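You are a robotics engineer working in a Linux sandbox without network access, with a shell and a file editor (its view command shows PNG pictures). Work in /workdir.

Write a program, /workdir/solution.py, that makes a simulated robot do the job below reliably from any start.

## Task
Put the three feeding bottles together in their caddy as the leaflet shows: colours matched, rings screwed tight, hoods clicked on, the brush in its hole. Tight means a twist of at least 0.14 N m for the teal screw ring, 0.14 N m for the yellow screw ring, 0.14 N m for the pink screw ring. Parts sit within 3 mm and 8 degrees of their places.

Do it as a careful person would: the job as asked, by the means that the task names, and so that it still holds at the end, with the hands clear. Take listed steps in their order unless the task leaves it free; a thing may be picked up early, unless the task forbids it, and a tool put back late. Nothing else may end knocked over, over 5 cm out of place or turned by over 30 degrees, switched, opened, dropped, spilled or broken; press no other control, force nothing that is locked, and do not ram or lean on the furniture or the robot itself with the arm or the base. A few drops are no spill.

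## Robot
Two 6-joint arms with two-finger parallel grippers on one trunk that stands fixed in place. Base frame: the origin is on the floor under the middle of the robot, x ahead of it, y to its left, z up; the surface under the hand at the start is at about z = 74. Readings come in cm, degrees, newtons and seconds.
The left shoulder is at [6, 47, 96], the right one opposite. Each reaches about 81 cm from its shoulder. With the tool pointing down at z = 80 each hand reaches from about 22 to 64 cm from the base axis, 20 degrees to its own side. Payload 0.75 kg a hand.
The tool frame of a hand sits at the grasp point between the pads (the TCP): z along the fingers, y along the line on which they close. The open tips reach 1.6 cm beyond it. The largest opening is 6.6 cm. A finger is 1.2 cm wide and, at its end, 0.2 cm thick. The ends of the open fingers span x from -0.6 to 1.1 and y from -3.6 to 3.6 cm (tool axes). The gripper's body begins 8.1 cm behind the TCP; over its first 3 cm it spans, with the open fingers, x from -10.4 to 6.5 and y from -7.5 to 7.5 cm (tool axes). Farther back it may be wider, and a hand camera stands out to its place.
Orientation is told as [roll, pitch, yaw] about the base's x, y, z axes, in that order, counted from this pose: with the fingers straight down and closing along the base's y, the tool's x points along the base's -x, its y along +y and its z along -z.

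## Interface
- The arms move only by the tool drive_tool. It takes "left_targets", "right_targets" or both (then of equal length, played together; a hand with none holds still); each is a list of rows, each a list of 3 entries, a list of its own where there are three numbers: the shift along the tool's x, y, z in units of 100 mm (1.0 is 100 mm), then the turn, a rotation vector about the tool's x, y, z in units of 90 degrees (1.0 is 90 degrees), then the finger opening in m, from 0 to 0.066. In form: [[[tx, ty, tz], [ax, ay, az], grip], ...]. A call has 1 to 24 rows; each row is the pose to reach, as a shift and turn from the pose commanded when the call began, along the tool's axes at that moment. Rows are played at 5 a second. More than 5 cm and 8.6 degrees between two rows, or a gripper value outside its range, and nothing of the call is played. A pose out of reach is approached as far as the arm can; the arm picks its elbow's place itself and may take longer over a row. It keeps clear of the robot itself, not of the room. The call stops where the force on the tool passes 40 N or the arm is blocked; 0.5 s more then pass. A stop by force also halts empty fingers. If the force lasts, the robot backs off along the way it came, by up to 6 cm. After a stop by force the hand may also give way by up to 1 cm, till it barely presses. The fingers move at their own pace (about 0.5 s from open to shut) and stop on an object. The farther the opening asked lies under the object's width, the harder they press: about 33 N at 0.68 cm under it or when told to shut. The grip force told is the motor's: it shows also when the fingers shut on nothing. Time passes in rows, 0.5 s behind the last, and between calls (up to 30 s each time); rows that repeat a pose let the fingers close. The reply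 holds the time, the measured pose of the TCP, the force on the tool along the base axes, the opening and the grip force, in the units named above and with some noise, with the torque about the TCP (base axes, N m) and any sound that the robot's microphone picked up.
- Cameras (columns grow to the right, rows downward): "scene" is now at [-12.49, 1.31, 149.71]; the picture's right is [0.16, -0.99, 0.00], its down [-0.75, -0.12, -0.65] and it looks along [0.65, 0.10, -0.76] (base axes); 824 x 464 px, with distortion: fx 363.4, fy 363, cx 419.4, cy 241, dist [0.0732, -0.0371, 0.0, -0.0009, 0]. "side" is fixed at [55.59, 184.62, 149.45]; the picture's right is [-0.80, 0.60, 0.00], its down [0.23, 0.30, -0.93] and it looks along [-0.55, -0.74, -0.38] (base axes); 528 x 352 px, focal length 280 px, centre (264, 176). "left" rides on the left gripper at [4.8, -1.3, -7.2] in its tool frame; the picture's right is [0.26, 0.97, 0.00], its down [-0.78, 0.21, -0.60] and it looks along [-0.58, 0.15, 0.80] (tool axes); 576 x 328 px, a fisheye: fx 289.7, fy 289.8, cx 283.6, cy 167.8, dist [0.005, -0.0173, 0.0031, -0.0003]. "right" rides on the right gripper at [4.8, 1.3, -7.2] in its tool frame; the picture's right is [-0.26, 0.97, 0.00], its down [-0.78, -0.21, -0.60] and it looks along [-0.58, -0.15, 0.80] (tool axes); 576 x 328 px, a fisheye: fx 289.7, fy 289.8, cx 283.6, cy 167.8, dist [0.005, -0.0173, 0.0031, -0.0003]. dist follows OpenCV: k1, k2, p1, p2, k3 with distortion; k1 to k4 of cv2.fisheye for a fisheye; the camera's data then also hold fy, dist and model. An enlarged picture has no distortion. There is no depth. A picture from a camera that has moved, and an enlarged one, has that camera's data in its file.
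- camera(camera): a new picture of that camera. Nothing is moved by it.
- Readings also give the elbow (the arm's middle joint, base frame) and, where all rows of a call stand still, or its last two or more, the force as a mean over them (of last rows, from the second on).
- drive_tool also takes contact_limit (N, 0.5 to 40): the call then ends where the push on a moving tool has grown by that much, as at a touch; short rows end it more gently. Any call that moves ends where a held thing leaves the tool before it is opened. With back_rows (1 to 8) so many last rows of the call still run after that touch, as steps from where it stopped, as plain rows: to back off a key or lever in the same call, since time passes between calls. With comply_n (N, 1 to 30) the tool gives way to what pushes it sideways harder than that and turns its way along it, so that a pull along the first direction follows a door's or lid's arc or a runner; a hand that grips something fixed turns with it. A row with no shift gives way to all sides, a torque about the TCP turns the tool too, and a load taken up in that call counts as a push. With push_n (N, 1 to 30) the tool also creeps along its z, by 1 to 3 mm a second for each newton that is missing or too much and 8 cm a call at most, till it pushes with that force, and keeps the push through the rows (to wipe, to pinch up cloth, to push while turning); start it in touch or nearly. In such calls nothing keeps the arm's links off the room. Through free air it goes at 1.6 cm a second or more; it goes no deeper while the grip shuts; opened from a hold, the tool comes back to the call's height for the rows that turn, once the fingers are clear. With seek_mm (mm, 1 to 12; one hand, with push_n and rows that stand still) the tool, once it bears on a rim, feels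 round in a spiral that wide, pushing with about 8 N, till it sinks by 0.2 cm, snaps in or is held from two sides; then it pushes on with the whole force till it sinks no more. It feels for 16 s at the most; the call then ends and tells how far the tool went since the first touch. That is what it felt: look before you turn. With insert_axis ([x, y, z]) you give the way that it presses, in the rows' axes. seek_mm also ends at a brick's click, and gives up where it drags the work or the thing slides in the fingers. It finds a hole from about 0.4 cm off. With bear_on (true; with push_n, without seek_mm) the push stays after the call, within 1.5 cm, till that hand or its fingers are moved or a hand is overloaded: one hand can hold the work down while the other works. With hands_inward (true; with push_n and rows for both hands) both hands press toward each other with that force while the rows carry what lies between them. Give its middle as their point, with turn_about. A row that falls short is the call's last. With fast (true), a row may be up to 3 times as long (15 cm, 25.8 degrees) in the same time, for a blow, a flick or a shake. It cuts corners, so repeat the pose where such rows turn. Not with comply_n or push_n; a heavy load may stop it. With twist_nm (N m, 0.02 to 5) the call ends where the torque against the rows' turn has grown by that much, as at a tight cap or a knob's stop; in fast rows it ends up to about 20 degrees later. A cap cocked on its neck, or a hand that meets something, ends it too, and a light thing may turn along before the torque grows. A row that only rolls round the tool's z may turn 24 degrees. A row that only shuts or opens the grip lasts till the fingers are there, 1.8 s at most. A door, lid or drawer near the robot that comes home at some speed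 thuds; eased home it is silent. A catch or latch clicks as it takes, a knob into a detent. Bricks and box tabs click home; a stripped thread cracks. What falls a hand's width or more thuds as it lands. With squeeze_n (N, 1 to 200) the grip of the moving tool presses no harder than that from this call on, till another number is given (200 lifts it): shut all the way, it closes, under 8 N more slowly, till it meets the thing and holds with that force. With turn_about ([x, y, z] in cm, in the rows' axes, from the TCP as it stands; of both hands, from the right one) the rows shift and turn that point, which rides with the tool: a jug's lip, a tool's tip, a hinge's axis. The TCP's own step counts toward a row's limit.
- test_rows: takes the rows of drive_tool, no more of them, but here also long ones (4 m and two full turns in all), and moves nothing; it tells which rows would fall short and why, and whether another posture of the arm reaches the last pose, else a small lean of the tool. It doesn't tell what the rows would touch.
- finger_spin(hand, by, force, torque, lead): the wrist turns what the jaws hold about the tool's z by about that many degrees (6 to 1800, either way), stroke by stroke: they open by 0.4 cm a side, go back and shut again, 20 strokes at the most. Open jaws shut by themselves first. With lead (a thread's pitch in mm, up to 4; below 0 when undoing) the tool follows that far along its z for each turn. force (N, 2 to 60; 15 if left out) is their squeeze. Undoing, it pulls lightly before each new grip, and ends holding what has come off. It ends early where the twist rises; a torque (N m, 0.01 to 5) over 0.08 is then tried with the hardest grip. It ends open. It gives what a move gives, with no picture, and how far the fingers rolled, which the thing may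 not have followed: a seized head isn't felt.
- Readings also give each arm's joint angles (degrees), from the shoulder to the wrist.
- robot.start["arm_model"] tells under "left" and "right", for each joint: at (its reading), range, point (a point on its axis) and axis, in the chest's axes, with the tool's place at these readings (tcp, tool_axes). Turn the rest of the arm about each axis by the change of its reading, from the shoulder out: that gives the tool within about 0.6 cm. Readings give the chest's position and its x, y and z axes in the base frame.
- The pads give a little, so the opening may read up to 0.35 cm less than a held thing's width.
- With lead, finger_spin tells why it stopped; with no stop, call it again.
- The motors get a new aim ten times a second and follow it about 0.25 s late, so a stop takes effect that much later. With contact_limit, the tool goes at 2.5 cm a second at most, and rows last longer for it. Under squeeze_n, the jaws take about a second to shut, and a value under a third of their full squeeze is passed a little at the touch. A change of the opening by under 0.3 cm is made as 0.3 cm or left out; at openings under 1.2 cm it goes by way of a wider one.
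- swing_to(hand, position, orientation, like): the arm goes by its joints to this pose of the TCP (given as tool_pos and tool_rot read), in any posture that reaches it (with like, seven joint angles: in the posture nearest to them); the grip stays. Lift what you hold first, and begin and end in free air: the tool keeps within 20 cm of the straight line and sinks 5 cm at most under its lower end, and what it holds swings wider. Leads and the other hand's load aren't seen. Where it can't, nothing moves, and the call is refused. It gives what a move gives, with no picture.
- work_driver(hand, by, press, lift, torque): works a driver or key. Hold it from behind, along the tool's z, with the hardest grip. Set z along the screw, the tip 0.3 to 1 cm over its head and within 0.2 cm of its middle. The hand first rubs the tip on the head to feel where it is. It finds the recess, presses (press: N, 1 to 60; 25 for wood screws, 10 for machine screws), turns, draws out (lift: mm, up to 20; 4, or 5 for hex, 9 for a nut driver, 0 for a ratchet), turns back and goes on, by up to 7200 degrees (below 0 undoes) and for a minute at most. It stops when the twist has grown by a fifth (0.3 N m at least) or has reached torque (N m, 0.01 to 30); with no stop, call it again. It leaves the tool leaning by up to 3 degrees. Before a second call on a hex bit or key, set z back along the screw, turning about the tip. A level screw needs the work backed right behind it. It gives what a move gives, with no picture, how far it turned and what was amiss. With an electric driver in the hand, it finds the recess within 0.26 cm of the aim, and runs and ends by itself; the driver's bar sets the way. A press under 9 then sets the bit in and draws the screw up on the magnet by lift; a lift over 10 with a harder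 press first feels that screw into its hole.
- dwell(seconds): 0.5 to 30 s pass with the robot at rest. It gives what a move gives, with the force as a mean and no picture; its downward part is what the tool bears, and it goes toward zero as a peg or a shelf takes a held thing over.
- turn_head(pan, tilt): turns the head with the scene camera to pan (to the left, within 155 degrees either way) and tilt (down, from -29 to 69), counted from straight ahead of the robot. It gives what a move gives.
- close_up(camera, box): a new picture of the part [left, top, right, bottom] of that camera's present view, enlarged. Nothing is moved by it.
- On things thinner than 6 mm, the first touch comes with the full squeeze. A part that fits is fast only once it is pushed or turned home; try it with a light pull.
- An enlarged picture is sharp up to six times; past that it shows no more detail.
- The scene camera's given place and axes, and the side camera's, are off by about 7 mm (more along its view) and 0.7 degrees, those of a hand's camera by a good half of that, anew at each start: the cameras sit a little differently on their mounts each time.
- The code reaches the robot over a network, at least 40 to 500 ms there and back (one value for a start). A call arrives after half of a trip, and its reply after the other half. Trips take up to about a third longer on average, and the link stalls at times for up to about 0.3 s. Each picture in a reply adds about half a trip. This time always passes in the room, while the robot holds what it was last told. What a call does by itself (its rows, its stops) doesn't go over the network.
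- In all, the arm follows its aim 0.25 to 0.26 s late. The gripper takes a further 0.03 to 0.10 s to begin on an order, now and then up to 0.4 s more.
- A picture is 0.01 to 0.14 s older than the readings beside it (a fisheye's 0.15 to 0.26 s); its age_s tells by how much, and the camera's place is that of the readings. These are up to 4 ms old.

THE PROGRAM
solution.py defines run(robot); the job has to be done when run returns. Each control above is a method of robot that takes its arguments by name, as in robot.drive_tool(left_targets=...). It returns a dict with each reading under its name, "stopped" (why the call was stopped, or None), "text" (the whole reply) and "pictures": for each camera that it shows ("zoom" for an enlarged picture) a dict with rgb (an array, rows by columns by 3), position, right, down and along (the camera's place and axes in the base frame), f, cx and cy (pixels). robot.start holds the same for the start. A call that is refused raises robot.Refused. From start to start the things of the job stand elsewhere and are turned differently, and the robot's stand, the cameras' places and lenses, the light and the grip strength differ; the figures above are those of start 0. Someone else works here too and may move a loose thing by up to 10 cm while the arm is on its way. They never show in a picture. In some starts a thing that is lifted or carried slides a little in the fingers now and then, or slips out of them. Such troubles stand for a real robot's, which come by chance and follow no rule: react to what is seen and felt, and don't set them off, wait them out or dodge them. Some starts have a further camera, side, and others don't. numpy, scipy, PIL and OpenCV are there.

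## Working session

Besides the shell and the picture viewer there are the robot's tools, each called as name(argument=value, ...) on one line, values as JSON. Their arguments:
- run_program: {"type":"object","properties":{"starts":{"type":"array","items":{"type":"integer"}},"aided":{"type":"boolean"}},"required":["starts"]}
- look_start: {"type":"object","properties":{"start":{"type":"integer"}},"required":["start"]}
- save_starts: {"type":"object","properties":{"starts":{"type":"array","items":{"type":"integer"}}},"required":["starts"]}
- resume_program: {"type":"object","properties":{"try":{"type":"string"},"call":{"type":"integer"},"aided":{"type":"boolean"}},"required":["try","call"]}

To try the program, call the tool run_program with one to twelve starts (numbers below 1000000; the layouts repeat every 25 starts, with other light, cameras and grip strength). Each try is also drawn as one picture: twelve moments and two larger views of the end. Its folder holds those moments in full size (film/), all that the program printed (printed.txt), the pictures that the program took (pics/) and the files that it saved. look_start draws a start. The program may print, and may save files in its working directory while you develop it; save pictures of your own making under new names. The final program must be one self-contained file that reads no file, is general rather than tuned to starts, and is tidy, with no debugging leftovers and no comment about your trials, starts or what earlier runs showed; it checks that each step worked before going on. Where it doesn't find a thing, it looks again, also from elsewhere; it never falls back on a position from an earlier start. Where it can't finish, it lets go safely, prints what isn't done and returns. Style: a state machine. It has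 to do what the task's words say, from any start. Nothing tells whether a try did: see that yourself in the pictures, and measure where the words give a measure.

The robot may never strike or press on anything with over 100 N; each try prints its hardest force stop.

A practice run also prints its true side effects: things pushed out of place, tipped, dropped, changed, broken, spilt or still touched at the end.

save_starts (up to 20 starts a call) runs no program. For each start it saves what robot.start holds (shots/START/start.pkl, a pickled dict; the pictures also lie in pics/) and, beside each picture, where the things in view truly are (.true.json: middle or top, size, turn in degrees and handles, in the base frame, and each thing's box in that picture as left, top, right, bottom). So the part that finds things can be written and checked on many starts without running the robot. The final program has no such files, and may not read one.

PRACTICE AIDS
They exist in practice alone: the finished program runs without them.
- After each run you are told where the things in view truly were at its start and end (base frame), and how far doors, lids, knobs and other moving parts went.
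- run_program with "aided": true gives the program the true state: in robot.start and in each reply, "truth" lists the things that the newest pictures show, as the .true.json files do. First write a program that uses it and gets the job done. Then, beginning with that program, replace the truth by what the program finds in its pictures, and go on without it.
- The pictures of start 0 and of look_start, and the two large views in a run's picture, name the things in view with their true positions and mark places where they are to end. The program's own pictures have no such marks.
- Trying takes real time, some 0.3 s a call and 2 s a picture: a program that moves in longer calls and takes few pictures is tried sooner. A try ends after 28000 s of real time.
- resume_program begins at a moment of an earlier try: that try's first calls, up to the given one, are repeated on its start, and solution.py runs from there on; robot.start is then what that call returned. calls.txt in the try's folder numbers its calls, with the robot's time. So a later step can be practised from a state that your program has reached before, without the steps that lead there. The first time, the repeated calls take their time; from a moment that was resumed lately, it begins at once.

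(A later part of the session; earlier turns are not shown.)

run_program(starts=[142,143,144,145,146,147,148,149,150,151,152,154], aided=true)

```text
start 142: the program ran to its end; ended at 2042 s after 1060 calls; force stops 0; side effects: none; picture: runs/033_start142/film.png
truly, at the start (base frame, cm): teal feeding bottle middle [42.0, 43.4, 79.4], turned 174.0 degrees; vent tube middle [30.9, 29.0, 77.7], turned 1.0 degrees; bottle teat middle [30.3, 36.7, 76.7], turned 98.0 degrees; yellow feeding bottle middle [60.4, 38.4, 80.4], turned 83.0 degrees; vent tube middle [47.2, 31.5, 76.3], turned -113.0 degrees; bottle teat middle [33.1, -8.8, 77.0], turned 124.0 degrees; pink feeding bottle middle [38.7, 33.6, 80.4], turned 119.0 degrees; vent tube middle [56.1, 29.3, 76.3], turned 176.0 degrees; bottle teat middle [35.3, 0.1, 77.0], turned 20.0 degrees; teat brush middle [38.5, -8.0, 80.9], turned -90.0 degrees; teal screw ring middle [58.7, -28.6, 76.3], turned 129.0 degrees; teal teat hood middle [36.3, -36.8, 76.1], turned -103.0 degrees; yellow screw ring middle [37.0, 15.4, 76.3], turned -34.0 degrees; yellow teat hood middle [50.4, -29.5, 77.1], turned 26.0 degrees; pink screw ring middle [48.0, -18.0, 76.3], turned -90.0 degrees; pink teat hood middle [67.2, -22.6, 76.1], turned -89.0 degrees
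truly, at the end (base frame, cm): teal feeding bottle middle [53.6, 15.2, 81.1], turned -149.0 degrees; vent tube middle [53.6, 15.1, 84.0], turned 73.0 degrees; bottle teat middle [53.6, 15.2, 88.8], turned 126.0 degrees; yellow feeding bottle middle [53.4, 6.7, 81.1], turned 78.0 degrees; vent tube middle [53.4, 6.8, 84.0], turned -24.0 degrees; bottle teat middle [53.5, -1.7, 88.8], turned -16.0 degrees; pink feeding bottle middle [53.6, -1.7, 81.1], turned 165.0 degrees; vent tube middle [53.6, -1.7, 84.0], turned -82.0 degrees; bottle teat middle [53.4, 6.8, 88.8], turned -1.0 degrees; teat brush middle [53.5, -8.3, 81.6], turned 10.0 degrees; teal screw ring middle [53.6, 15.2, 86.7], turned -83.0 degrees; teal teat hood middle [53.6, 15.2, 89.4], turned 167.0 degrees; yellow screw ring middle [53.4, 6.7, 86.7], turned 44.0 degrees; yellow teat hood middle [53.4, 6.7, 89.4], turned 165.0 degrees; pink screw ring middle [53.6, -1.7, 86.7], turned 153.0 degrees; pink teat hood middle [53.6, -1.7, 89.4], turned -68.0 degrees
The teal ring has twice borne a twist of 0.21 N m or more.
The yellow ring has twice borne a twist of 0.21 N m or more.
The pink ring has twice borne a twist of 0.21 N m or more.
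The three bottles and the brush are in the caddy.
calls 1060 time 2042 cpu 121 views 193 rss 269

start 143: the program ran to its end; ended at 2438 s after 1189 calls; force stops 0; side effects: none; picture: runs/033_start143/film.png
truly, at the start (base frame, cm): teal feeding bottle middle [44.8, 30.8, 79.4], turned -165.0 degrees; vent tube middle [44.0, -2.0, 76.3], turned 167.0 degrees; bottle teat middle [34.5, 0.1, 77.0], turned 126.0 degrees; yellow feeding bottle middle [61.2, 24.1, 80.4], turned 96.0 degrees; vent tube middle [43.8, 12.3, 76.3], turned 180.0 degrees; bottle teat middle [29.7, 7.1, 76.5], turned 44.0 degrees; pink feeding bottle middle [33.6, -9.8, 80.4], turned 91.0 degrees; vent tube middle [62.2, 5.4, 76.1], turned 77.0 degrees; bottle teat middle [30.1, -24.7, 76.6], turned -115.0 degrees; teat brush middle [38.5, -23.0, 80.9], turned -90.0 degrees; teal screw ring middle [62.4, -33.0, 76.3], turned -179.0 degrees; teal teat hood middle [48.3, -51.0, 76.1], turned -71.0 degrees; yellow screw ring middle [34.5, -36.1, 76.3], turned -135.0 degrees; yellow teat hood middle [48.0, -42.0, 77.1], turned -90.0 degrees; pink screw ring middle [40.6, -47.4, 76.1], turned -4.0 degrees; pink teat hood middle [63.6, -47.4, 76.7], turned 24.0 degrees
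truly, at the end (base frame, cm): teal feeding bottle middle [55.1, -0.2, 81.1], turned 120.0 degrees; vent tube middle [54.6, -8.7, 84.0], turned -15.0 degrees; bottle teat middle [55.0, -0.2, 88.8], turned 142.0 degrees; yellow feeding bottle middle [54.6, -8.7, 81.1], turned -150.0 degrees; vent tube middle [55.0, -0.2, 84.0], turned 143.0 degrees; bottle teat middle [54.6, -8.7, 88.8], turned -115.0 degrees; pink feeding bottle middle [54.0, -17.2, 81.1], turned 149.0 degrees; vent tube middle [54.0, -17.2, 84.0], turned -30.0 degrees; bottle teat middle [54.0, -17.2, 88.8], turned -39.0 degrees; teat brush middle [53.5, -23.9, 81.6], turned -153.0 degrees; teal screw ring middle [55.1, -0.2, 86.7], turned -49.0 degrees; teal teat hood middle [55.1, -0.2, 89.4], turned 179.0 degrees; yellow screw ring middle [54.6, -8.7, 86.7], turned -67.0 degrees; yellow teat hood middle [54.6, -8.7, 89.4], turned 145.0 degrees; pink screw ring middle [54.0, -17.2, 86.7], turned -22.0 degrees; pink teat hood middle [54.0, -17.2, 89.4], turned 73.0 degrees
Setback: there is no room for the left hand at the purple vent
Setback: the left arm was stopped: stopped in row 4 (left hand): the held thing left the tool; the commanded pose is now the measured one
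The teal ring has twice borne a twist of 0.21 N m or more.
The yellow ring has twice borne a twist of 0.21 N m or more.
The pink ring has twice borne a twist of 0.21 N m or more.
The three bottles and the brush are in the caddy.
calls 1189 time 2438 cpu 212 views 205 rss 269

start 144: the program ran to its end; ended at 2449 s after 1215 calls; force stops 0; side effects: none; picture: runs/033_start144/film.png
truly, at the start (base frame, cm): teal feeding bottle middle [38.7, 49.1, 79.4], turned 71.0 degrees; vent tube middle [35.8, 34.1, 76.3], turned 160.0 degrees; bottle teat middle [38.6, 18.3, 77.0], turned -21.0 degrees; yellow feeding bottle middle [58.5, 41.0, 80.4], turned -90.0 degrees; vent tube middle [49.4, 48.5, 77.7], turned -56.0 degrees; bottle teat middle [30.3, 42.3, 76.6], turned -104.0 degrees; pink feeding bottle middle [49.9, 40.3, 80.4], turned -173.0 degrees; vent tube middle [65.3, 40.0, 77.7], turned -167.0 degrees; bottle teat middle [39.7, 2.4, 77.0], turned 29.0 degrees; teat brush middle [38.5, -3.0, 80.9], turned -90.0 degrees; teal screw ring middle [68.4, -17.2, 75.3], turned -63.0 degrees; teal teat hood middle [38.2, -24.3, 77.1], turned -176.0 degrees; yellow screw ring middle [48.7, -20.9, 76.3], turned 166.0 degrees; yellow teat hood middle [64.2, -29.4, 76.1], turned -17.0 degrees; pink screw ring middle [43.8, -5.0, 76.3], turned 102.0 degrees; pink teat hood middle [63.0, -6.2, 77.1], turned -77.0 degrees
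truly, at the end (base frame, cm): teal feeding bottle middle [53.6, 20.3, 81.1], turned 54.0 degrees; vent tube middle [53.6, 11.7, 84.0], turned -126.0 degrees; bottle teat middle [53.6, 20.3, 88.8], turned 3.0 degrees; yellow feeding bottle middle [53.6, 11.8, 81.1], turned -82.0 degrees; vent tube middle [53.7, 20.3, 84.0], turned -29.0 degrees; bottle teat middle [53.6, 11.7, 88.8], turned -64.0 degrees; pink feeding bottle middle [53.6, 3.5, 81.1], turned -82.0 degrees; vent tube middle [53.5, 3.4, 84.0], turned 76.0 degrees; bottle teat middle [53.5, 3.4, 88.8], turned 23.0 degrees; teat brush middle [53.5, -3.2, 81.6], turned -115.0 degrees; teal screw ring middle [53.6, 20.3, 86.7], turned 146.0 degrees; teal teat hood middle [53.6, 20.3, 89.4], turned -129.0 degrees; yellow screw ring middle [53.6, 11.8, 86.7], turned 17.0 degrees; yellow teat hood middle [53.6, 11.8, 89.4], turned -26.0 degrees; pink screw ring middle [53.6, 3.5, 86.7], turned -3.0 degrees; pink teat hood middle [53.6, 3.5, 89.4], turned -96.0 degrees
Setback: the purple vent is not where it was
Setback: the left arm was stopped: stopped in row 2 (left hand): the held thing left the tool; the commanded pose is now the measured one
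Setback: the tan teat is not in the hand
Setback: there is no room for the left hand at the tan teat
The teal ring has twice borne a twist of 0.21 N m or more.
The yellow ring has twice borne a twist of 0.21 N m or more.
The pink ring has twice borne a twist of 0.21 N m or more.
The three bottles and the brush are in the caddy.
calls 1215 time 2449 cpu 161 views 231 rss 269

start 145: the program ran to its end; ended at 2165 s after 1176 calls; force stops 0; side effects: none; picture: runs/033_start145/film.png
truly, at the start (base frame, cm): teal feeding bottle middle [61.3, 40.5, 79.4], turned -150.0 degrees; vent tube middle [34.1, 38.7, 77.7], turned 168.0 degrees; bottle teat middle [50.0, 36.9, 76.6], turned -99.0 degrees; yellow feeding bottle middle [72.9, 29.1, 76.6], turned 86.0 degrees; vent tube middle [32.5, 29.9, 75.7], turned -119.0 degrees; bottle teat middle [29.8, -1.6, 76.5], turned -75.0 degrees; pink feeding bottle middle [33.0, 17.2, 80.4], turned 166.0 degrees; vent tube middle [62.7, -2.1, 76.3], turned -170.0 degrees; bottle teat middle [44.7, -20.5, 77.0], turned -92.0 degrees; teat brush middle [38.5, -13.0, 80.9], turned -90.0 degrees; teal screw ring middle [53.2, -23.1, 76.3], turned -54.0 degrees; teal teat hood middle [31.8, -38.4, 76.6], turned -125.0 degrees; yellow screw ring middle [37.5, -20.6, 76.3], turned 96.0 degrees; yellow teat hood middle [37.6, -8.1, 77.1], turned -91.0 degrees; pink screw ring middle [36.8, 5.7, 76.3], turned -121.0 degrees; pink teat hood middle [58.0, -38.2, 76.7], turned -40.0 degrees
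truly, at the end (base frame, cm): teal feeding bottle middle [53.5, 10.5, 81.1], turned 99.0 degrees; vent tube middle [53.5, 10.5, 84.0], turned -103.0 degrees; bottle teat middle [53.5, 10.5, 88.8], turned 35.0 degrees; yellow feeding bottle middle [53.5, 1.8, 81.1], turned 50.0 degrees; vent tube middle [53.5, 1.7, 84.0], turned -44.0 degrees; bottle teat middle [53.5, 1.7, 88.8], turned -50.0 degrees; pink feeding bottle middle [53.6, -6.6, 81.1], turned 74.0 degrees; vent tube middle [53.6, -6.6, 84.0], turned 125.0 degrees; bottle teat middle [53.6, -6.6, 88.8], turned 53.0 degrees; teat brush middle [53.6, -13.2, 81.6], turned 28.0 degrees; teal screw ring middle [53.5, 10.5, 86.7], turned -11.0 degrees; teal teat hood middle [53.5, 10.5, 89.4], turned 54.0 degrees; yellow screw ring middle [53.5, 1.8, 86.7], turned 159.0 degrees; yellow teat hood middle [53.5, 1.8, 89.4], turned -95.0 degrees; pink screw ring middle [53.6, -6.6, 86.7], turned 157.0 degrees; pink teat hood middle [53.6, -6.6, 89.4], turned 104.0 degrees
Setback: the left arm was stopped: stopped in row 1 (left hand): the held thing left the tool; the commanded pose is now the measured one
The teal ring has twice borne a twist of 0.21 N m or more.
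Setback: the yellow ring is not where it was
Setback: the caddy is not where it was
The yellow ring has twice borne a twist of 0.21 N m or more.
The pink ring has twice borne a twist of 0.21 N m or more.
The three bottles and the brush are in the caddy.
calls 1176 time 2165 cpu 190 views 216 rss 269

start 146: the program ran to its end; ended at 2344 s after 1177 calls; force stops 0; side effects: none; picture: runs/033_start146/film.png
truly, at the start (base frame, cm): teal feeding bottle middle [45.1, 33.5, 80.4], turned -173.0 degrees; vent tube middle [46.3, 44.7, 77.7], turned -42.0 degrees; bottle teat middle [42.4, 20.6, 77.0], turned 1.0 degrees; yellow feeding bottle middle [57.7, 48.7, 76.6], turned -177.0 degrees; vent tube middle [42.3, 11.2, 76.3], turned 93.0 degrees; bottle teat middle [30.4, 8.3, 76.7], turned -78.0 degrees; pink feeding bottle middle [35.0, 38.6, 80.4], turned -112.0 degrees; vent tube middle [65.8, 30.4, 77.7], turned -152.0 degrees; bottle teat middle [33.3, 25.5, 77.0], turned 99.0 degrees; teat brush middle [38.5, -8.0, 80.9], turned -90.0 degrees; teal screw ring middle [62.4, -9.6, 76.3], turned -114.0 degrees; teal teat hood middle [59.7, -35.9, 76.1], turned 61.0 degrees; yellow screw ring middle [49.0, -34.2, 75.3], turned 176.0 degrees; yellow teat hood middle [29.5, -27.7, 76.6], turned 37.0 degrees; pink screw ring middle [50.5, -16.7, 76.3], turned -94.0 degrees; pink teat hood middle [65.3, -22.2, 76.9], turned -119.0 degrees
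truly, at the end (base frame, cm): teal feeding bottle middle [53.6, 15.2, 81.1], turned -81.0 degrees; vent tube middle [53.6, 15.2, 84.0], turned -15.0 degrees; bottle teat middle [53.6, 15.2, 88.8], turned 46.0 degrees; yellow feeding bottle middle [53.6, 6.9, 81.1], turned -5.0 degrees; vent tube middle [53.5, -1.6, 84.0], turned -147.0 degrees; bottle teat middle [53.6, -1.6, 88.8], turned -124.0 degrees; pink feeding bottle middle [53.6, -1.6, 81.1], turned -126.0 degrees; vent tube middle [53.6, 6.9, 84.0], turned -5.0 degrees; bottle teat middle [53.6, 7.0, 88.8], turned 163.0 degrees; teat brush middle [53.4, -8.3, 81.6], turned 11.0 degrees; teal screw ring middle [53.6, 15.2, 86.7], turned 137.0 degrees; teal teat hood middle [53.6, 15.2, 89.4], turned 118.0 degrees; yellow screw ring middle [53.6, 6.9, 86.7], turned -51.0 degrees; yellow teat hood middle [53.6, 6.9, 89.4], turned -78.0 degrees; pink screw ring middle [53.6, -1.6, 86.7], turned 94.0 degrees; pink teat hood middle [53.6, -1.6, 89.4], turned -91.0 degrees
Setback: there is no room for the left hand at the yellow bottle
The teal ring has twice borne a twist of 0.21 N m or more.
The yellow ring has twice borne a twist of 0.19 N m or more.
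The pink ring has twice borne a twist of 0.21 N m or more.
The three bottles and the brush are in the caddy.
calls 1177 time 2344 cpu 134 views 210 rss 269

start 147: the program ran to its end; ended at 2292 s after 1118 calls; force stops 0; side effects: none; picture: runs/033_start147/film.png
truly, at the start (base frame, cm): teal feeding bottle middle [48.9, 28.8, 80.4], turned -10.0 degrees; vent tube middle [31.0, 6.9, 77.7], turned 33.0 degrees; bottle teat middle [38.5, 7.5, 77.0], turned -90.0 degrees; yellow feeding bottle middle [73.1, 26.4, 76.6], turned -86.0 degrees; vent tube middle [38.8, 15.6, 76.3], turned -67.0 degrees; bottle teat middle [40.3, 23.0, 77.0], turned 179.0 degrees; pink feeding bottle middle [36.8, 34.0, 79.4], turned 99.0 degrees; vent tube middle [61.6, -5.6, 76.3], turned -3.0 degrees; bottle teat middle [51.1, 18.8, 77.0], turned 64.0 degrees; teat brush middle [38.5, -18.0, 80.9], turned -90.0 degrees; teal screw ring middle [66.8, -39.7, 75.9], turned 24.0 degrees; teal teat hood middle [33.6, -33.5, 77.1], turned -83.0 degrees; yellow screw ring middle [42.3, -46.6, 75.3], turned -10.0 degrees; yellow teat hood middle [52.4, -37.2, 77.1], turned -177.0 degrees; pink screw ring middle [43.9, -29.6, 76.3], turned -7.0 degrees; pink teat hood middle [62.8, -23.9, 77.1], turned -13.0 degrees
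truly, at the end (base frame, cm): teal feeding bottle middle [53.6, 5.4, 81.1], turned 77.0 degrees; vent tube middle [53.5, 5.3, 84.0], turned -77.0 degrees; bottle teat middle [53.5, 5.3, 88.8], turned 153.0 degrees; yellow feeding bottle middle [53.5, -3.2, 81.1], turned -124.0 degrees; vent tube middle [53.5, -3.3, 84.0], turned -12.0 degrees; bottle teat middle [53.5, -3.2, 88.8], turned -150.0 degrees; pink feeding bottle middle [53.6, -11.6, 81.1], turned 118.0 degrees; vent tube middle [53.6, -11.6, 84.0], turned -40.0 degrees; bottle teat middle [53.6, -11.6, 88.8], turned 21.0 degrees; teat brush middle [53.5, -18.2, 81.6], turned 55.0 degrees; teal screw ring middle [53.6, 5.4, 86.7], turned -83.0 degrees; teal teat hood middle [53.6, 5.4, 89.4], turned 9.0 degrees; yellow screw ring middle [53.5, -3.2, 86.7], turned 153.0 degrees; yellow teat hood middle [53.5, -3.2, 89.4], turned -152.0 degrees; pink screw ring middle [53.6, -11.6, 86.7], turned 21.0 degrees; pink teat hood middle [53.6, -11.6, 89.4], turned 2.0 degrees
The teal ring has twice borne a twist of 0.21 N m or more.
The yellow ring has twice borne a twist of 0.21 N m or more.
The pink ring has twice borne a twist of 0.21 N m or more.
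Setback: the teal hood is not where it was
The three bottles and the brush are in the caddy.
calls 1118 time 2292 cpu 168 views 202 rss 270

start 148: the program ran to its end; ended at 2107 s after 1216 calls; force stops 0; side effects: none; picture: runs/033_start148/film.png
truly, at the start (base frame, cm): teal feeding bottle middle [53.0, 41.0, 80.4], turned -90.0 degrees; vent tube middle [36.4, 33.9, 75.8], turned 157.0 degrees; bottle teat middle [43.6, 41.3, 77.0], turned -24.0 degrees; yellow feeding bottle middle [66.8, 45.4, 80.4], turned -162.0 degrees; vent tube middle [37.9, 45.8, 75.3], turned 43.0 degrees; bottle teat middle [35.3, 23.8, 76.7], turned -5.0 degrees; pink feeding bottle middle [57.4, 49.9, 79.4], turned -23.0 degrees; vent tube middle [63.6, 35.8, 76.3], turned 71.0 degrees; bottle teat middle [47.4, 5.0, 77.0], turned -122.0 degrees; teat brush middle [43.5, -3.0, 80.9], turned -90.0 degrees; teal screw ring middle [66.1, -11.5, 76.3], turned -33.0 degrees; teal teat hood middle [54.5, -23.4, 77.1], turned 143.0 degrees; yellow screw ring middle [46.3, -31.2, 75.3], turned -69.0 degrees; yellow teat hood middle [42.9, -12.0, 77.1], turned -82.0 degrees; pink screw ring middle [51.2, -11.0, 76.3], turned -67.0 degrees; pink teat hood middle [68.5, -23.2, 77.1], turned 63.0 degrees
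truly, at the end (base frame, cm): teal feeding bottle middle [58.4, 20.4, 81.1], turned 77.0 degrees; vent tube middle [58.6, 3.3, 84.0], turned -100.0 degrees; bottle teat middle [58.5, 11.9, 88.8], turned 66.0 degrees; yellow feeding bottle middle [58.5, 11.9, 81.1], turned 123.0 degrees; vent tube middle [58.3, 20.5, 84.0], turned -170.0 degrees; bottle teat middle [58.4, 20.4, 88.8], turned 92.0 degrees; pink feeding bottle middle [58.5, 3.3, 81.1], turned 101.0 degrees; vent tube middle [58.5, 11.9, 84.0], turned -48.0 degrees; bottle teat middle [58.5, 3.3, 88.8], turned 103.0 degrees; teat brush middle [58.5, -3.2, 81.6], turned -97.0 degrees; teal screw ring middle [58.4, 20.4, 86.7], turned -66.0 degrees; teal teat hood middle [58.4, 20.4, 89.4], turned -148.0 degrees; yellow screw ring middle [58.5, 11.9, 86.7], turned 133.0 degrees; yellow teat hood middle [58.5, 11.9, 89.4], turned -27.0 degrees; pink screw ring middle [58.5, 3.3, 86.7], turned -104.0 degrees; pink teat hood middle [58.5, 3.3, 89.4], turned 44.0 degrees
The teal ring has twice borne a twist of 0.21 N m or more.
The yellow ring has twice borne a twist of 0.21 N m or more.
Setback: there is no room for the right hand at the pink ring
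The pink ring has twice borne a twist of 0.21 N m or more.
The three bottles and the brush are in the caddy.
calls 1216 time 2107 cpu 144 views 221 rss 269

start 149: the program ran to its end; ended at 2157 s after 1131 calls; force stops 0; side effects: none; picture: runs/033_start149/film.png
truly, at the start (base frame, cm): teal feeding bottle middle [44.9, 32.8, 80.4], turned 12.0 degrees; vent tube middle [40.6, 40.0, 77.7], turned 91.0 degrees; bottle teat middle [31.9, 15.0, 77.0], turned -140.0 degrees; yellow feeding bottle middle [63.2, 5.9, 80.4], turned 4.0 degrees; vent tube middle [40.7, -6.0, 76.3], turned 136.0 degrees; bottle teat middle [32.9, -6.7, 77.0], turned -74.0 degrees; pink feeding bottle middle [31.8, 26.5, 80.4], turned -133.0 degrees; vent tube middle [65.5, 28.3, 77.7], turned -115.0 degrees; bottle teat middle [29.6, 1.3, 76.5], turned -33.0 degrees; teat brush middle [38.5, -13.0, 80.9], turned -90.0 degrees; teal screw ring middle [58.5, -23.0, 76.3], turned -90.0 degrees; teal teat hood middle [48.9, -21.3, 77.1], turned -126.0 degrees; yellow screw ring middle [43.5, -13.5, 76.3], turned 178.0 degrees; yellow teat hood middle [37.6, -40.3, 76.1], turned 59.0 degrees; pink screw ring middle [50.1, -41.8, 75.3], turned 13.0 degrees; pink teat hood middle [53.4, -33.7, 77.1], turned 120.0 degrees
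truly, at the end (base frame, cm): teal feeding bottle middle [53.5, 10.5, 81.1], turned 145.0 degrees; vent tube middle [53.5, 2.0, 84.0], turned -173.0 degrees; bottle teat middle [53.4, 10.5, 88.8], turned 10.0 degrees; yellow feeding bottle middle [53.5, 2.0, 81.1], turned -83.0 degrees; vent tube middle [53.6, -6.5, 84.0], turned -11.0 degrees; bottle teat middle [53.6, -6.5, 88.8], turned 9.0 degrees; pink feeding bottle middle [53.6, -6.5, 81.1], turned -11.0 degrees; vent tube middle [53.4, 10.5, 84.0], turned 166.0 degrees; bottle teat middle [53.5, 2.0, 88.8], turned 31.0 degrees; teat brush middle [53.4, -13.2, 81.6], turned 120.0 degrees; teal screw ring middle [53.5, 10.5, 86.7], turned -98.0 degrees; teal teat hood middle [53.5, 10.5, 89.4], turned -154.0 degrees; yellow screw ring middle [53.5, 2.0, 86.7], turned 28.0 degrees; yellow teat hood middle [53.5, 2.0, 89.4], turned -126.0 degrees; pink screw ring middle [53.6, -6.5, 86.7], turned -135.0 degrees; pink teat hood middle [53.6, -6.5, 89.4], turned 1.0 degrees
The teal ring has twice borne a twist of 0.21 N m or more.
The yellow ring has twice borne a twist of 0.21 N m or more.
The pink ring has twice borne a twist of 0.21 N m or more.
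The three bottles and the brush are in the caddy.
calls 1131 time 2157 cpu 132 views 203 rss 270

start 150: the program ran to its end; ended at 2154 s after 1015 calls; force stops 0; side effects: none; picture: runs/033_start150/film.png
truly, at the start (base frame, cm): teal feeding bottle middle [40.5, 35.3, 80.4], turned 12.0 degrees; vent tube middle [32.1, 26.1, 76.3], turned -54.0 degrees; bottle teat middle [27.5, 2.9, 77.0], turned 100.0 degrees; yellow feeding bottle middle [57.8, 29.1, 80.4], turned -167.0 degrees; vent tube middle [56.0, 38.3, 77.7], turned -57.0 degrees; bottle teat middle [33.8, 34.8, 77.0], turned -97.0 degrees; pink feeding bottle middle [46.3, 20.1, 80.4], turned 60.0 degrees; vent tube middle [59.6, 8.9, 75.7], turned 51.0 degrees; bottle teat middle [39.0, -1.7, 77.0], turned 107.0 degrees; teat brush middle [33.5, -13.0, 80.9], turned -90.0 degrees; teal screw ring middle [49.7, -21.0, 76.3], turned 115.0 degrees; teal teat hood middle [42.5, -31.8, 77.1], turned -55.0 degrees; yellow screw ring middle [28.1, -20.2, 76.3], turned 105.0 degrees; yellow teat hood middle [49.4, -41.9, 76.1], turned 116.0 degrees; pink screw ring middle [39.6, -23.1, 76.3], turned -112.0 degrees; pink teat hood middle [56.7, -32.9, 77.1], turned 59.0 degrees
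truly, at the end (base frame, cm): teal feeding bottle middle [48.6, 10.4, 81.1], turned 77.0 degrees; vent tube middle [48.6, 10.4, 84.0], turned -58.0 degrees; bottle teat middle [48.6, 10.4, 88.8], turned -161.0 degrees; yellow feeding bottle middle [48.6, 1.9, 81.1], turned -173.0 degrees; vent tube middle [48.7, -6.6, 84.0], turned -12.0 degrees; bottle teat middle [48.7, -6.6, 88.8], turned 6.0 degrees; pink feeding bottle middle [48.6, -6.6, 81.1], turned 9.0 degrees; vent tube middle [48.6, 1.9, 84.0], turned 52.0 degrees; bottle teat middle [48.7, 1.9, 88.8], turned 42.0 degrees; teat brush middle [48.5, -13.2, 81.6], turned 62.0 degrees; teal screw ring middle [48.6, 10.4, 86.7], turned 11.0 degrees; teal teat hood middle [48.6, 10.4, 89.4], turned 126.0 degrees; yellow screw ring middle [48.6, 1.9, 86.7], turned -18.0 degrees; yellow teat hood middle [48.6, 1.9, 89.4], turned -60.0 degrees; pink screw ring middle [48.6, -6.6, 86.7], turned 117.0 degrees; pink teat hood middle [48.6, -6.6, 89.4], turned 86.0 degrees
The teal ring has twice borne a twist of 0.21 N m or more.
The yellow ring has twice borne a twist of 0.21 N m or more.
The pink ring has twice borne a twist of 0.21 N m or more.
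The three bottles and the brush are in the caddy.
calls 1015 time 2153 cpu 179 views 189 rss 270

start 151: the program ran to its end; ended at 2273 s after 1149 calls; force stops 0; side effects: none; picture: runs/033_start151/film.png
truly, at the start (base frame, cm): teal feeding bottle middle [49.6, 29.4, 80.4], turned -151.0 degrees; vent tube middle [43.7, 36.8, 76.3], turned 118.0 degrees; bottle teat middle [38.4, 1.1, 77.0], turned -165.0 degrees; yellow feeding bottle middle [61.2, 39.9, 80.4], turned -54.0 degrees; vent tube middle [35.8, 35.6, 75.8], turned 118.0 degrees; bottle teat middle [50.0, -3.5, 77.0], turned 94.0 degrees; pink feeding bottle middle [45.4, 45.4, 79.4], turned -90.0 degrees; vent tube middle [67.8, 24.7, 76.3], turned -24.0 degrees; bottle teat middle [45.6, 6.1, 77.0], turned -73.0 degrees; teat brush middle [43.5, -8.0, 80.9], turned -90.0 degrees; teal screw ring middle [61.9, -15.9, 76.3], turned 113.0 degrees; teal teat hood middle [45.6, -33.4, 76.7], turned 94.0 degrees; yellow screw ring middle [37.9, -8.6, 76.3], turned 165.0 degrees; yellow teat hood middle [43.2, -17.5, 77.1], turned 68.0 degrees; pink screw ring middle [35.5, 9.4, 76.1], turned -36.0 degrees; pink teat hood middle [62.1, -30.6, 77.1], turned 88.0 degrees
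truly, at the end (base frame, cm): teal feeding bottle middle [58.6, 15.2, 81.1], turned 33.0 degrees; vent tube middle [58.6, 7.0, 84.0], turned 21.0 degrees; bottle teat middle [58.6, -1.6, 88.8], turned 114.0 degrees; yellow feeding bottle middle [58.6, 6.9, 81.1], turned -126.0 degrees; vent tube middle [58.6, -1.6, 84.0], turned -96.0 degrees; bottle teat middle [58.6, 7.0, 88.8], turned 79.0 degrees; pink feeding bottle middle [58.6, -1.6, 81.1], turned -82.0 degrees; vent tube middle [58.6, 15.2, 84.0], turned -25.0 degrees; bottle teat middle [58.6, 15.2, 88.8], turned -93.0 degrees; teat brush middle [58.5, -8.2, 81.6], turned -2.0 degrees; teal screw ring middle [58.6, 15.2, 86.7], turned 66.0 degrees; teal teat hood middle [58.6, 15.2, 89.4], turned -114.0 degrees; yellow screw ring middle [58.6, 6.9, 86.7], turned 165.0 degrees; yellow teat hood middle [58.6, 6.9, 89.4], turned 121.0 degrees; pink screw ring middle [58.6, -1.6, 86.7], turned 101.0 degrees; pink teat hood middle [58.6, -1.6, 89.4], turned 127.0 degrees
Setback: the right arm was stopped: stopped in row 4 (right hand): the held thing left the tool; the commanded pose is now the measured one
The teal ring has twice borne a twist of 0.21 N m or more.
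The yellow ring has twice borne a twist of 0.21 N m or more.
The pink ring has twice borne a twist of 0.21 N m or more.
The three bottles and the brush are in the caddy.
calls 1149 time 2273 cpu 137 views 200 rss 269

start 152: the program ran to its end; ended at 1985 s after 1084 calls; force stops 0; side effects: none; picture: runs/033_start152/film.png
truly, at the start (base frame, cm): teal feeding bottle middle [35.8, 30.7, 79.4], turned 28.0 degrees; vent tube middle [45.0, -7.9, 76.3], turned -10.0 degrees; bottle teat middle [37.3, 6.0, 77.0], turned 168.0 degrees; yellow feeding bottle middle [72.8, 24.9, 76.6], turned 88.0 degrees; vent tube middle [43.8, 28.9, 77.7], turned -53.0 degrees; bottle teat middle [29.9, -13.2, 76.5], turned -106.0 degrees; pink feeding bottle middle [35.0, 21.8, 80.4], turned -7.0 degrees; vent tube middle [61.4, -10.2, 76.3], turned -176.0 degrees; bottle teat middle [36.6, -5.9, 77.0], turned 62.0 degrees; teat brush middle [38.5, -23.0, 80.9], turned -90.0 degrees; teal screw ring middle [57.1, -34.2, 76.3], turned -166.0 degrees; teal teat hood middle [43.7, -26.2, 77.1], turned 91.0 degrees; yellow screw ring middle [30.9, -24.4, 76.2], turned 87.0 degrees; yellow teat hood middle [36.8, -39.4, 77.1], turned -64.0 degrees; pink screw ring middle [50.4, -42.8, 76.3], turned -66.0 degrees; pink teat hood middle [59.4, -45.0, 77.1], turned 8.0 degrees
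truly, at the end (base frame, cm): teal feeding bottle middle [53.6, 0.4, 81.1], turned 78.0 degrees; vent tube middle [53.6, -8.1, 84.0], turned -69.0 degrees; bottle teat middle [53.6, 0.5, 88.8], turned 61.0 degrees; yellow feeding bottle middle [53.6, -8.1, 81.1], turned 10.0 degrees; vent tube middle [53.6, 0.5, 84.0], turned 47.0 degrees; bottle teat middle [53.6, -16.6, 88.8], turned -79.0 degrees; pink feeding bottle middle [53.6, -16.6, 81.1], turned 28.0 degrees; vent tube middle [53.6, -16.6, 84.0], turned -2.0 degrees; bottle teat middle [53.7, -8.1, 88.8], turned -62.0 degrees; teat brush middle [53.6, -23.2, 81.6], turned 163.0 degrees; teal screw ring middle [53.6, 0.4, 86.7], turned 72.0 degrees; teal teat hood middle [53.6, 0.4, 89.4], turned 62.0 degrees; yellow screw ring middle [53.6, -8.1, 86.7], turned -157.0 degrees; yellow teat hood middle [53.6, -8.1, 89.4], turned 109.0 degrees; pink screw ring middle [53.6, -16.6, 86.7], turned 143.0 degrees; pink teat hood middle [53.6, -16.6, 89.4], turned 37.0 degrees
Setback: the right arm was stopped: stopped in row 18 (right hand): the held thing left the tool; the commanded pose is now the measured one
The teal ring has twice borne a twist of 0.21 N m or more.
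The yellow ring has twice borne a twist of 0.21 N m or more.
The pink ring has twice borne a twist of 0.21 N m or more.
The three bottles and the brush are in the caddy.
calls 1084 time 1985 cpu 169 views 199 rss 275

start 154: the program ran to its end; ended at 3005 s after 1511 calls; force stops 0; side effects: none; picture: runs/033_start154/film.png
truly, at the start (base frame, cm): teal feeding bottle middle [45.6, 38.0, 80.4], turned 2.0 degrees; vent tube middle [36.7, 42.8, 77.7], turned 151.0 degrees; bottle teat middle [30.1, -0.7, 76.6], turned 108.0 degrees; yellow feeding bottle middle [74.5, 30.0, 76.6], turned -95.0 degrees; vent tube middle [45.6, 31.1, 76.3], turned -84.0 degrees; bottle teat middle [42.9, 13.3, 77.0], turned 162.0 degrees; pink feeding bottle middle [32.2, 29.9, 80.4], turned -14.0 degrees; vent tube middle [62.8, 13.6, 76.3], turned 151.0 degrees; bottle teat middle [32.6, -21.1, 77.0], turned 9.0 degrees; teat brush middle [38.5, -8.0, 80.9], turned -90.0 degrees; teal screw ring middle [66.4, -29.3, 75.9], turned 172.0 degrees; teal teat hood middle [39.0, -34.3, 76.1], turned 39.0 degrees; yellow screw ring middle [34.0, -14.4, 76.3], turned -90.0 degrees; yellow teat hood middle [48.9, -31.2, 77.1], turned 101.0 degrees; pink screw ring middle [40.3, -2.1, 76.3], turned -76.0 degrees; pink teat hood middle [65.3, -21.2, 76.9], turned 170.0 degrees
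truly, at the end (base frame, cm): teal feeding bottle middle [53.3, 15.5, 81.1], turned 121.0 degrees; vent tube middle [53.6, -1.4, 84.0], turned 102.0 degrees; bottle teat middle [53.4, 15.5, 88.8], turned -43.0 degrees; yellow feeding bottle middle [53.5, 7.1, 81.1], turned -171.0 degrees; vent tube middle [53.4, 15.5, 84.0], turned 76.0 degrees; bottle teat middle [53.5, 7.0, 88.8], turned -5.0 degrees; pink feeding bottle middle [53.5, -1.4, 81.1], turned 11.0 degrees; vent tube middle [53.5, 7.0, 84.0], turned -38.0 degrees; bottle teat middle [53.6, -1.4, 88.8], turned -53.0 degrees; teat brush middle [37.9, -8.0, 80.9], turned -90.0 degrees; teal screw ring middle [53.3, 15.5, 86.7], turned 162.0 degrees; teal teat hood middle [54.9, 15.2, 89.5], turned 147.0 degrees; yellow screw ring middle [53.5, 7.1, 86.7], turned 100.0 degrees; yellow teat hood middle [53.5, 7.1, 89.4], turned 11.0 degrees; pink screw ring middle [53.5, -1.4, 86.7], turned 148.0 degrees; pink teat hood middle [53.5, -1.4, 89.4], turned -162.0 degrees
Setback: the right arm was stopped: stopped in row 14 (right hand): the held thing left the tool; the commanded pose is now the measured one
Setback: the tan teat is not where it was
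Setback: the tan teat is not in the hand
Setback: the tan teat is not where it was
Setback: the tan teat is not where it was
Setback: the tan teat is not in the hand
Setback: there is no room for the right hand at the tan teat
Setback: the tan teat is not in the hand
Setback: the tan teat is not in the hand
Setback: the tan teat is not in the hand
Setback: the tan teat is not in the hand
Setback: the tan teat sits askew in the hand
The teal ring has twice borne a twist of 0.21 N m or more.
The yellow ring has twice borne a twist of 0.21 N m or more.
The pink ring has twice borne a twist of 0.18 N m or more.
Setback: the teal hood does not sit in its place
Setback: the teal hood is not where it was
Traceback (most recent call last):
  File "solution.py", line 2282, in run
    try: job.run()
         ~~~~~~~^^
  File "solution.py", line 2198, in run
    state = state()
  File "solution.py", line 2264, in g
    try: return f(self)
                ~^^^^^^
  File "solution.py", line 1918, in survey
    self.travel(arm, tools[k])
    ~~~~~~~~~~~^^^^^^^^^^^^^^^
  File "solution.py", line 1606, in travel
    self.go(arm, goal)
    ~~~~~~~^^^^^^^^^^^
  File "solution.py", line 1621, in go
    self.drive(arm, path)
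    ~~~~~~~~~~^^^^^^^^^^^
  File "solution.py", line 1624, in drive
    stopped = arm.follow(path, **options)
  File "solution.py", line 301, in follow
    return self.send(aims, **options)
           ~~~~~~~~~^^^^^^^^^^^^^^^^^
  File "solution.py", line 2288, in _logged
    r = _send(self, aims, **o)
  File "solution.py", line 281, in send
    reply = self.robot.drive_tool(**{self.name + "_targets": rows}, **options)
  File "solution.py", line 2222, in call
    if s.t > CAP: raise KeyboardInterrupt('time cap')
                  ^^^^^^^^^^^^^^^^^^^^^^^^^^^^^^^^^^^
KeyboardInterrupt: time cap

calls 1512 time 3005 cpu 513 views 293 rss 269
```

```bash
cd /workdir; grep -an 'teat' runs/033_start154/notes.txt | grep -av 'STATE choose\|STATE recover\|STATE search\|STATE inspect\|STATE take\|line up' | cut -d: -f2- | cut -c1-170 | head -30; echo ...; awk -F'[][ ]' '$2>=440 && $2<=940' runs/033_start154/notes.txt | grep -a 'move \|gripped\|in hand\|SETBACK\|search tan\|lost' | cut -c1-160
```

```text
[380 709s] move tan teat right 25 0 2.96 hole 2 [53.31 -1.37 86.8 ]
[383 716s] follow tan teat [30.45 -0.35 74.58] [-0.36 -0.01  0.93] moved [-0.11  0.12  0.07] share 0.87 cover 0.96 sight 1.00
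[387 724s] follow tan teat [30.55 -0.49 74.67] [-0.37 -0.    0.93] moved [ 0.08 -0.12  0.08] share 0.80 cover 0.96 sight 1.00
[390 727s] follow tan teat [30.55 -0.49 74.67] [-0.37 -0.    0.93] moved [-0. -0. -0.] share 0.80 cover 0.98 sight 1.00
[397 735s] STATE carry tan teat
[408 758s] search tan teat True [46.29 -5.33 76.55] lost []
[408 758s] STATE review tan teat
[415 775s] move tan teat right 105 180 4.04 hole None [ 52.42 -17.31  76.98]
[420 801s] follow tan teat [44.73 -5.77 77.45] [ 0.89  0.13 -0.43] moved [ 0.23 -0.19  0.03] share 0.15 cover 0.57 sight 0.98
[420 801s] SETBACK the tan teat is not where it was
[430 822s] search tan teat True [46.35 -5.4  76.73] lost []
[430 822s] STATE review tan teat
[437 838s] move tan teat right 105 0 4.04 hole None [ 52.42 -17.31  76.98]
[442 860s] follow tan teat [44.29 -5.49 77.59] [ 0.89  0.14 -0.43] moved [-0.26  0.2   0.01] share 0.21 cover 0.70 sight 1.00
[445 866s] follow tan teat [44.39 -5.51 77.55] [ 0.88  0.13 -0.45] moved [ 0.08 -0.04 -0.08] share 0.20 cover 0.69 sight 1.00
[448 869s] follow tan teat [44.53 -5.54 77.53] [ 0.87  0.08 -0.49] moved [ 0.11 -0.14 -0.1 ] share 0.25 cover 0.73 sight 1.00
[457 879s] SETBACK the tan teat is not in the hand
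[466 897s] search tan teat True [46.34 -5.1  76.5 ] lost []
[466 897s] STATE review tan teat
[473 914s] move tan teat right 120 180 4.04 hole None [ 52.42 -17.31  76.98]
[478 940s] follow tan teat [44.41 -4.65 78.05] [ 0.77 -0.11 -0.62] moved [-0.37  0.24  0.29] share 0.21 cover 0.64 sight 1.00
[478 940s] SETBACK the tan teat is not where it was
[488 960s] search tan teat True [46.34 -5.13 76.59] lost []
[488 960s] STATE review tan teat
[495 978s] move tan teat right 105 180 4.04 hole None [ 52.42 -17.31  76.98]
[500 1002s] follow tan teat [44.75 -5.36 77.64] [ 0.86  0.01 -0.51] moved [ 0.14 -0.21  0.02] share 0.17 cover 0.55 sight 0.99
[500 1002s] SETBACK the tan teat is not where it was
[510 1023s] search tan teat True [46.37 -5.05 76.46] lost []
[510 1023s] STATE review tan teat
[517 1039s] move tan teat right 120 0 4.04 hole None [ 52.42 -17.31  76.98]
...
[454 877s] gripped 3.82 of 4.04 [-0.04  0.07  0.15]
[457 879s] in hand [0.19 0.15 1.55] [-0.99 -0.03  0.16] moved [-0.07  0.15  0.61] 5.8 share 0.07 gap 3.8
[457 879s] SETBACK the tan teat is not in the hand
[460 887s] STATE search tan teat
[466 897s] search tan teat True [46.34 -5.1  76.5 ] lost []
[473 914s] move tan teat right 120 180 4.04 hole None [ 52.42 -17.31  76.98]
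[478 940s] SETBACK the tan teat is not where it was
[481 945s] STATE search tan teat
[488 960s] search tan teat True [46.34 -5.13 76.59] lost []
[495 978s] move tan teat right 105 180 4.04 hole None [ 52.42 -17.31  76.98]
[500 1002s] SETBACK the tan teat is not where it was
[503 1007s] STATE search tan teat
[510 1023s] search tan teat True [46.37 -5.05 76.46] lost []
[517 1039s] move tan teat right 120 0 4.04 hole None [ 52.42 -17.31  76.98]
[533 1077s] gripped 3.76 of 4.04 [-0.01 -0.07 -0.12]
[536 1080s] in hand [-0.34  0.2   0.9 ] [-0.93 -0.01  0.36] moved [-0.71  0.2   0.08] 8.7 share 0.07 gap 3.76
[536 1080s] SETBACK the tan teat is not in the hand
[539 1088s] STATE search tan teat
[545 1100s] search tan teat True [46.58 -6.43 76.3 ] lost []
[552 1117s] move tan teat right 85 -15 4.04 hole None [35.26 14.69 76.98]
[561 1170s] SETBACK there is no room for the right hand at the tan teat
[564 1175s] STATE search tan teat
[570 1187s] search tan teat True [46.6  -6.42 76.32] lost []
[577 1204s] move tan teat right 80 -15 4.04 hole None [35.26 14.69 76.98]
[592 1262s] gripped 3.86 of 4.04 [0.28 0.28 0.61]
[595 1264s] in hand [ 1.28 -0.21  0.84] [-0.98  0.03  0.2 ] moved [ 1.41 -0.21 -0.45] 22.6 share 0.09 gap 3.76
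[595 1264s] SETBACK the tan teat is not in the hand
[598 1272s] STATE search tan teat
[604 1284s] search tan teat True [45.64 -4.3  76.19] lost []
[611 1300s] move tan teat left 120 0 4.04 hole None [34.33 20.93 76.98]
[627 1352s] gripped 3.95 of 4.04 [ 0.12 -0.36  0.48]
[630 1355s] in hand [ 0.52 -0.09  1.29] [-0.86 -0.    0.5 ] moved [ 0.02 -0.09  0.08] 0.1 share 0.00 gap 3.84
[630 1355s] SETBACK the tan teat is not in the hand
[633 1363s] STATE search tan teat
[639 1374s] search tan teat True [45.21 -4.64 76.17] lost []
[646 1388s] move tan teat left 100 15 4.04 hole None [34.33 20.93 76.98]
[663 1447s] gripped 3.8 of 4.04 [-0.1  -0.07 -0.23]
[666 1449s] in hand [-0.18 -0.3   3.94] [-0.99  0.11  0.12] moved [-0.7  -0.3   3.05] 7.8 share 0.84 gap 3.8
[666 1449s] SETBACK the tan teat is not in the hand
[669 1455s] STATE search tan teat
[675 1466s] search tan teat True [45.56 -5.15 76.17] lost []
[682 1481s] move tan teat left 95 15 4.04 hole None [34.33 20.93 76.98]
[699 1542s] gripped 3.8 of 4.04 [-0.05  0.08 -0.05]
[702 1544s] in hand [-0.22 -0.16  1.76] [-0.91  0.02  0.42] moved [-0.6  -0.16  0.67] 19.4 share 0.23 gap 3.8
[702 1544s] SETBACK the tan teat is not in the hand
[705 1552s] STATE search tan teat
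[711 1564s] search tan teat True [45.66 -5.1  76.17] lost []
[718 1579s] move tan teat left 90 15 4.04 hole None [40.73 34.16 76.98]
[736 1643s] gripped 3.82 of 4.04 [-0.02  0.02 -0.09]
[739 1645s] in hand [1.   0.01 0.53] [-1.    0.01 -0.03] moved [ 0.61  0.01 -0.51] 2.5 share 0.21 gap 3.82
[739 1645s] SETBACK the tan teat sits askew in the hand
[747 1665s] move tan teat left 105 0 4.04 hole None [40.73 34.16 76.98]
[760 1689s] gripped 3.82 of 4.04 [ 0.14 -0.22  0.18]
[763 1692s] in hand [0.39 0.   1.08] [-0.96 -0.02  0.26] moved [-0.17  0.    0.02] 1.2 share 0.83 gap 3.82
[767 1700s] in hand [0.39 0.01 1.08] [-0.96 -0.02  0.26] moved [0. 0. 0.] 0.1 share 0.83 gap 3.82
[772 1707s] move tan teat left 65 180 2.96 hole 0 [53.43 15.71 86.8 ]
[788 1733s] gripped 2.75 of 2.96 [ 0.18 -0.04 -0.05]
[791 1736s] in hand [-1.38 -0.01  1.5 ] [ 0.9   0.   -0.44] moved [ 0.07 -0.01  0.02] 1.3 share 0.68 gap 2.75
[795 1749s] in hand [-1.32 -0.02  1.69] [ 0.93 -0.   -0.37] moved [ 0.06 -0.01  0.2 ] 4.3 share 0.78 gap 2.75
[798 1752s] in hand [-1.33 -0.02  1.7 ] [ 0.93 -0.   -0.37] moved [-0.01  0.    0.  ] 0.3 share 0.78 gap 2.75
[807 1766s] move tan teat left 25 0 2.96 hole 1 [53.53  7.21 86.8 ]
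[820 1790s] gripped 2.65 of 2.96 [ 0.05 -0.1  -0.15]
[823 1792s] in hand [ 0.97 -0.02  2.13] [-0.42  0.   -0.91] moved [-0.01 -0.02 -0.02] 0.2 share 0.77 gap 2.65
[829 1800s] in hand [ 0.97 -0.02  2.13] [-0.42  0.   -0.91] moved [-0. -0.  0.] 0.2 share 0.83 gap 2.65
[838 1814s] move tan teat right 25 0 2.96 hole 2 [53.65 -1.33 86.8 ]
[853 1841s] gripped 2.69 of 2.96 [ 0.06  0.12 -0.13]
[856 1843s] in hand [0.67 0.06 2.27] [-0.43 -0.   -0.9 ] moved [-0.08  0.06  0.  ] 0.9 share 0.84 gap 2.69
[863 1857s] in hand [0.68 0.05 2.27] [-0.43  0.   -0.9 ] moved [ 0.01 -0.01 -0.  ] 0.2 share 0.80 gap 2.69
[878 1883s] move teal ring right 25 0 5.16 hole None [39.34  9.08 74.99]
[891 1908s] gripped 5.06 of 5.16 [0.21 0.1  0.07]
[894 1911s] in hand [0.91 0.06 2.03] [-0.42 -0.01 -0.91] moved [-0.15  0.06  0.01] 0.9 share 0.89 gap 5.06
[898 1921s] in hand [0.9  0.08 2.05] [-0.42 -0.02 -0.91] moved [-0.02  0.01  0.02] 0.6 share 0.86 gap 5.04
[903 1928s] move teal ring left 25 0 5.16 hole 0 [53.44 15.72 85.95]
[919 1958s] gripped 5.04 of 5.16 [ 0.18  0.12 -0.12]
[922 1961s] in hand [ 0.77 -0.04  1.91] [-0.44  0.03 -0.9 ] moved [-0.03 -0.04  0.05] 1.6 share 0.86 gap 5.04
[928 1971s] in hand [ 0.77 -0.03  1.92] [-0.44  0.02 -0.9 ] moved [-0.01  0.01  0.01] 0.2 share 0.85 gap 5.02
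```

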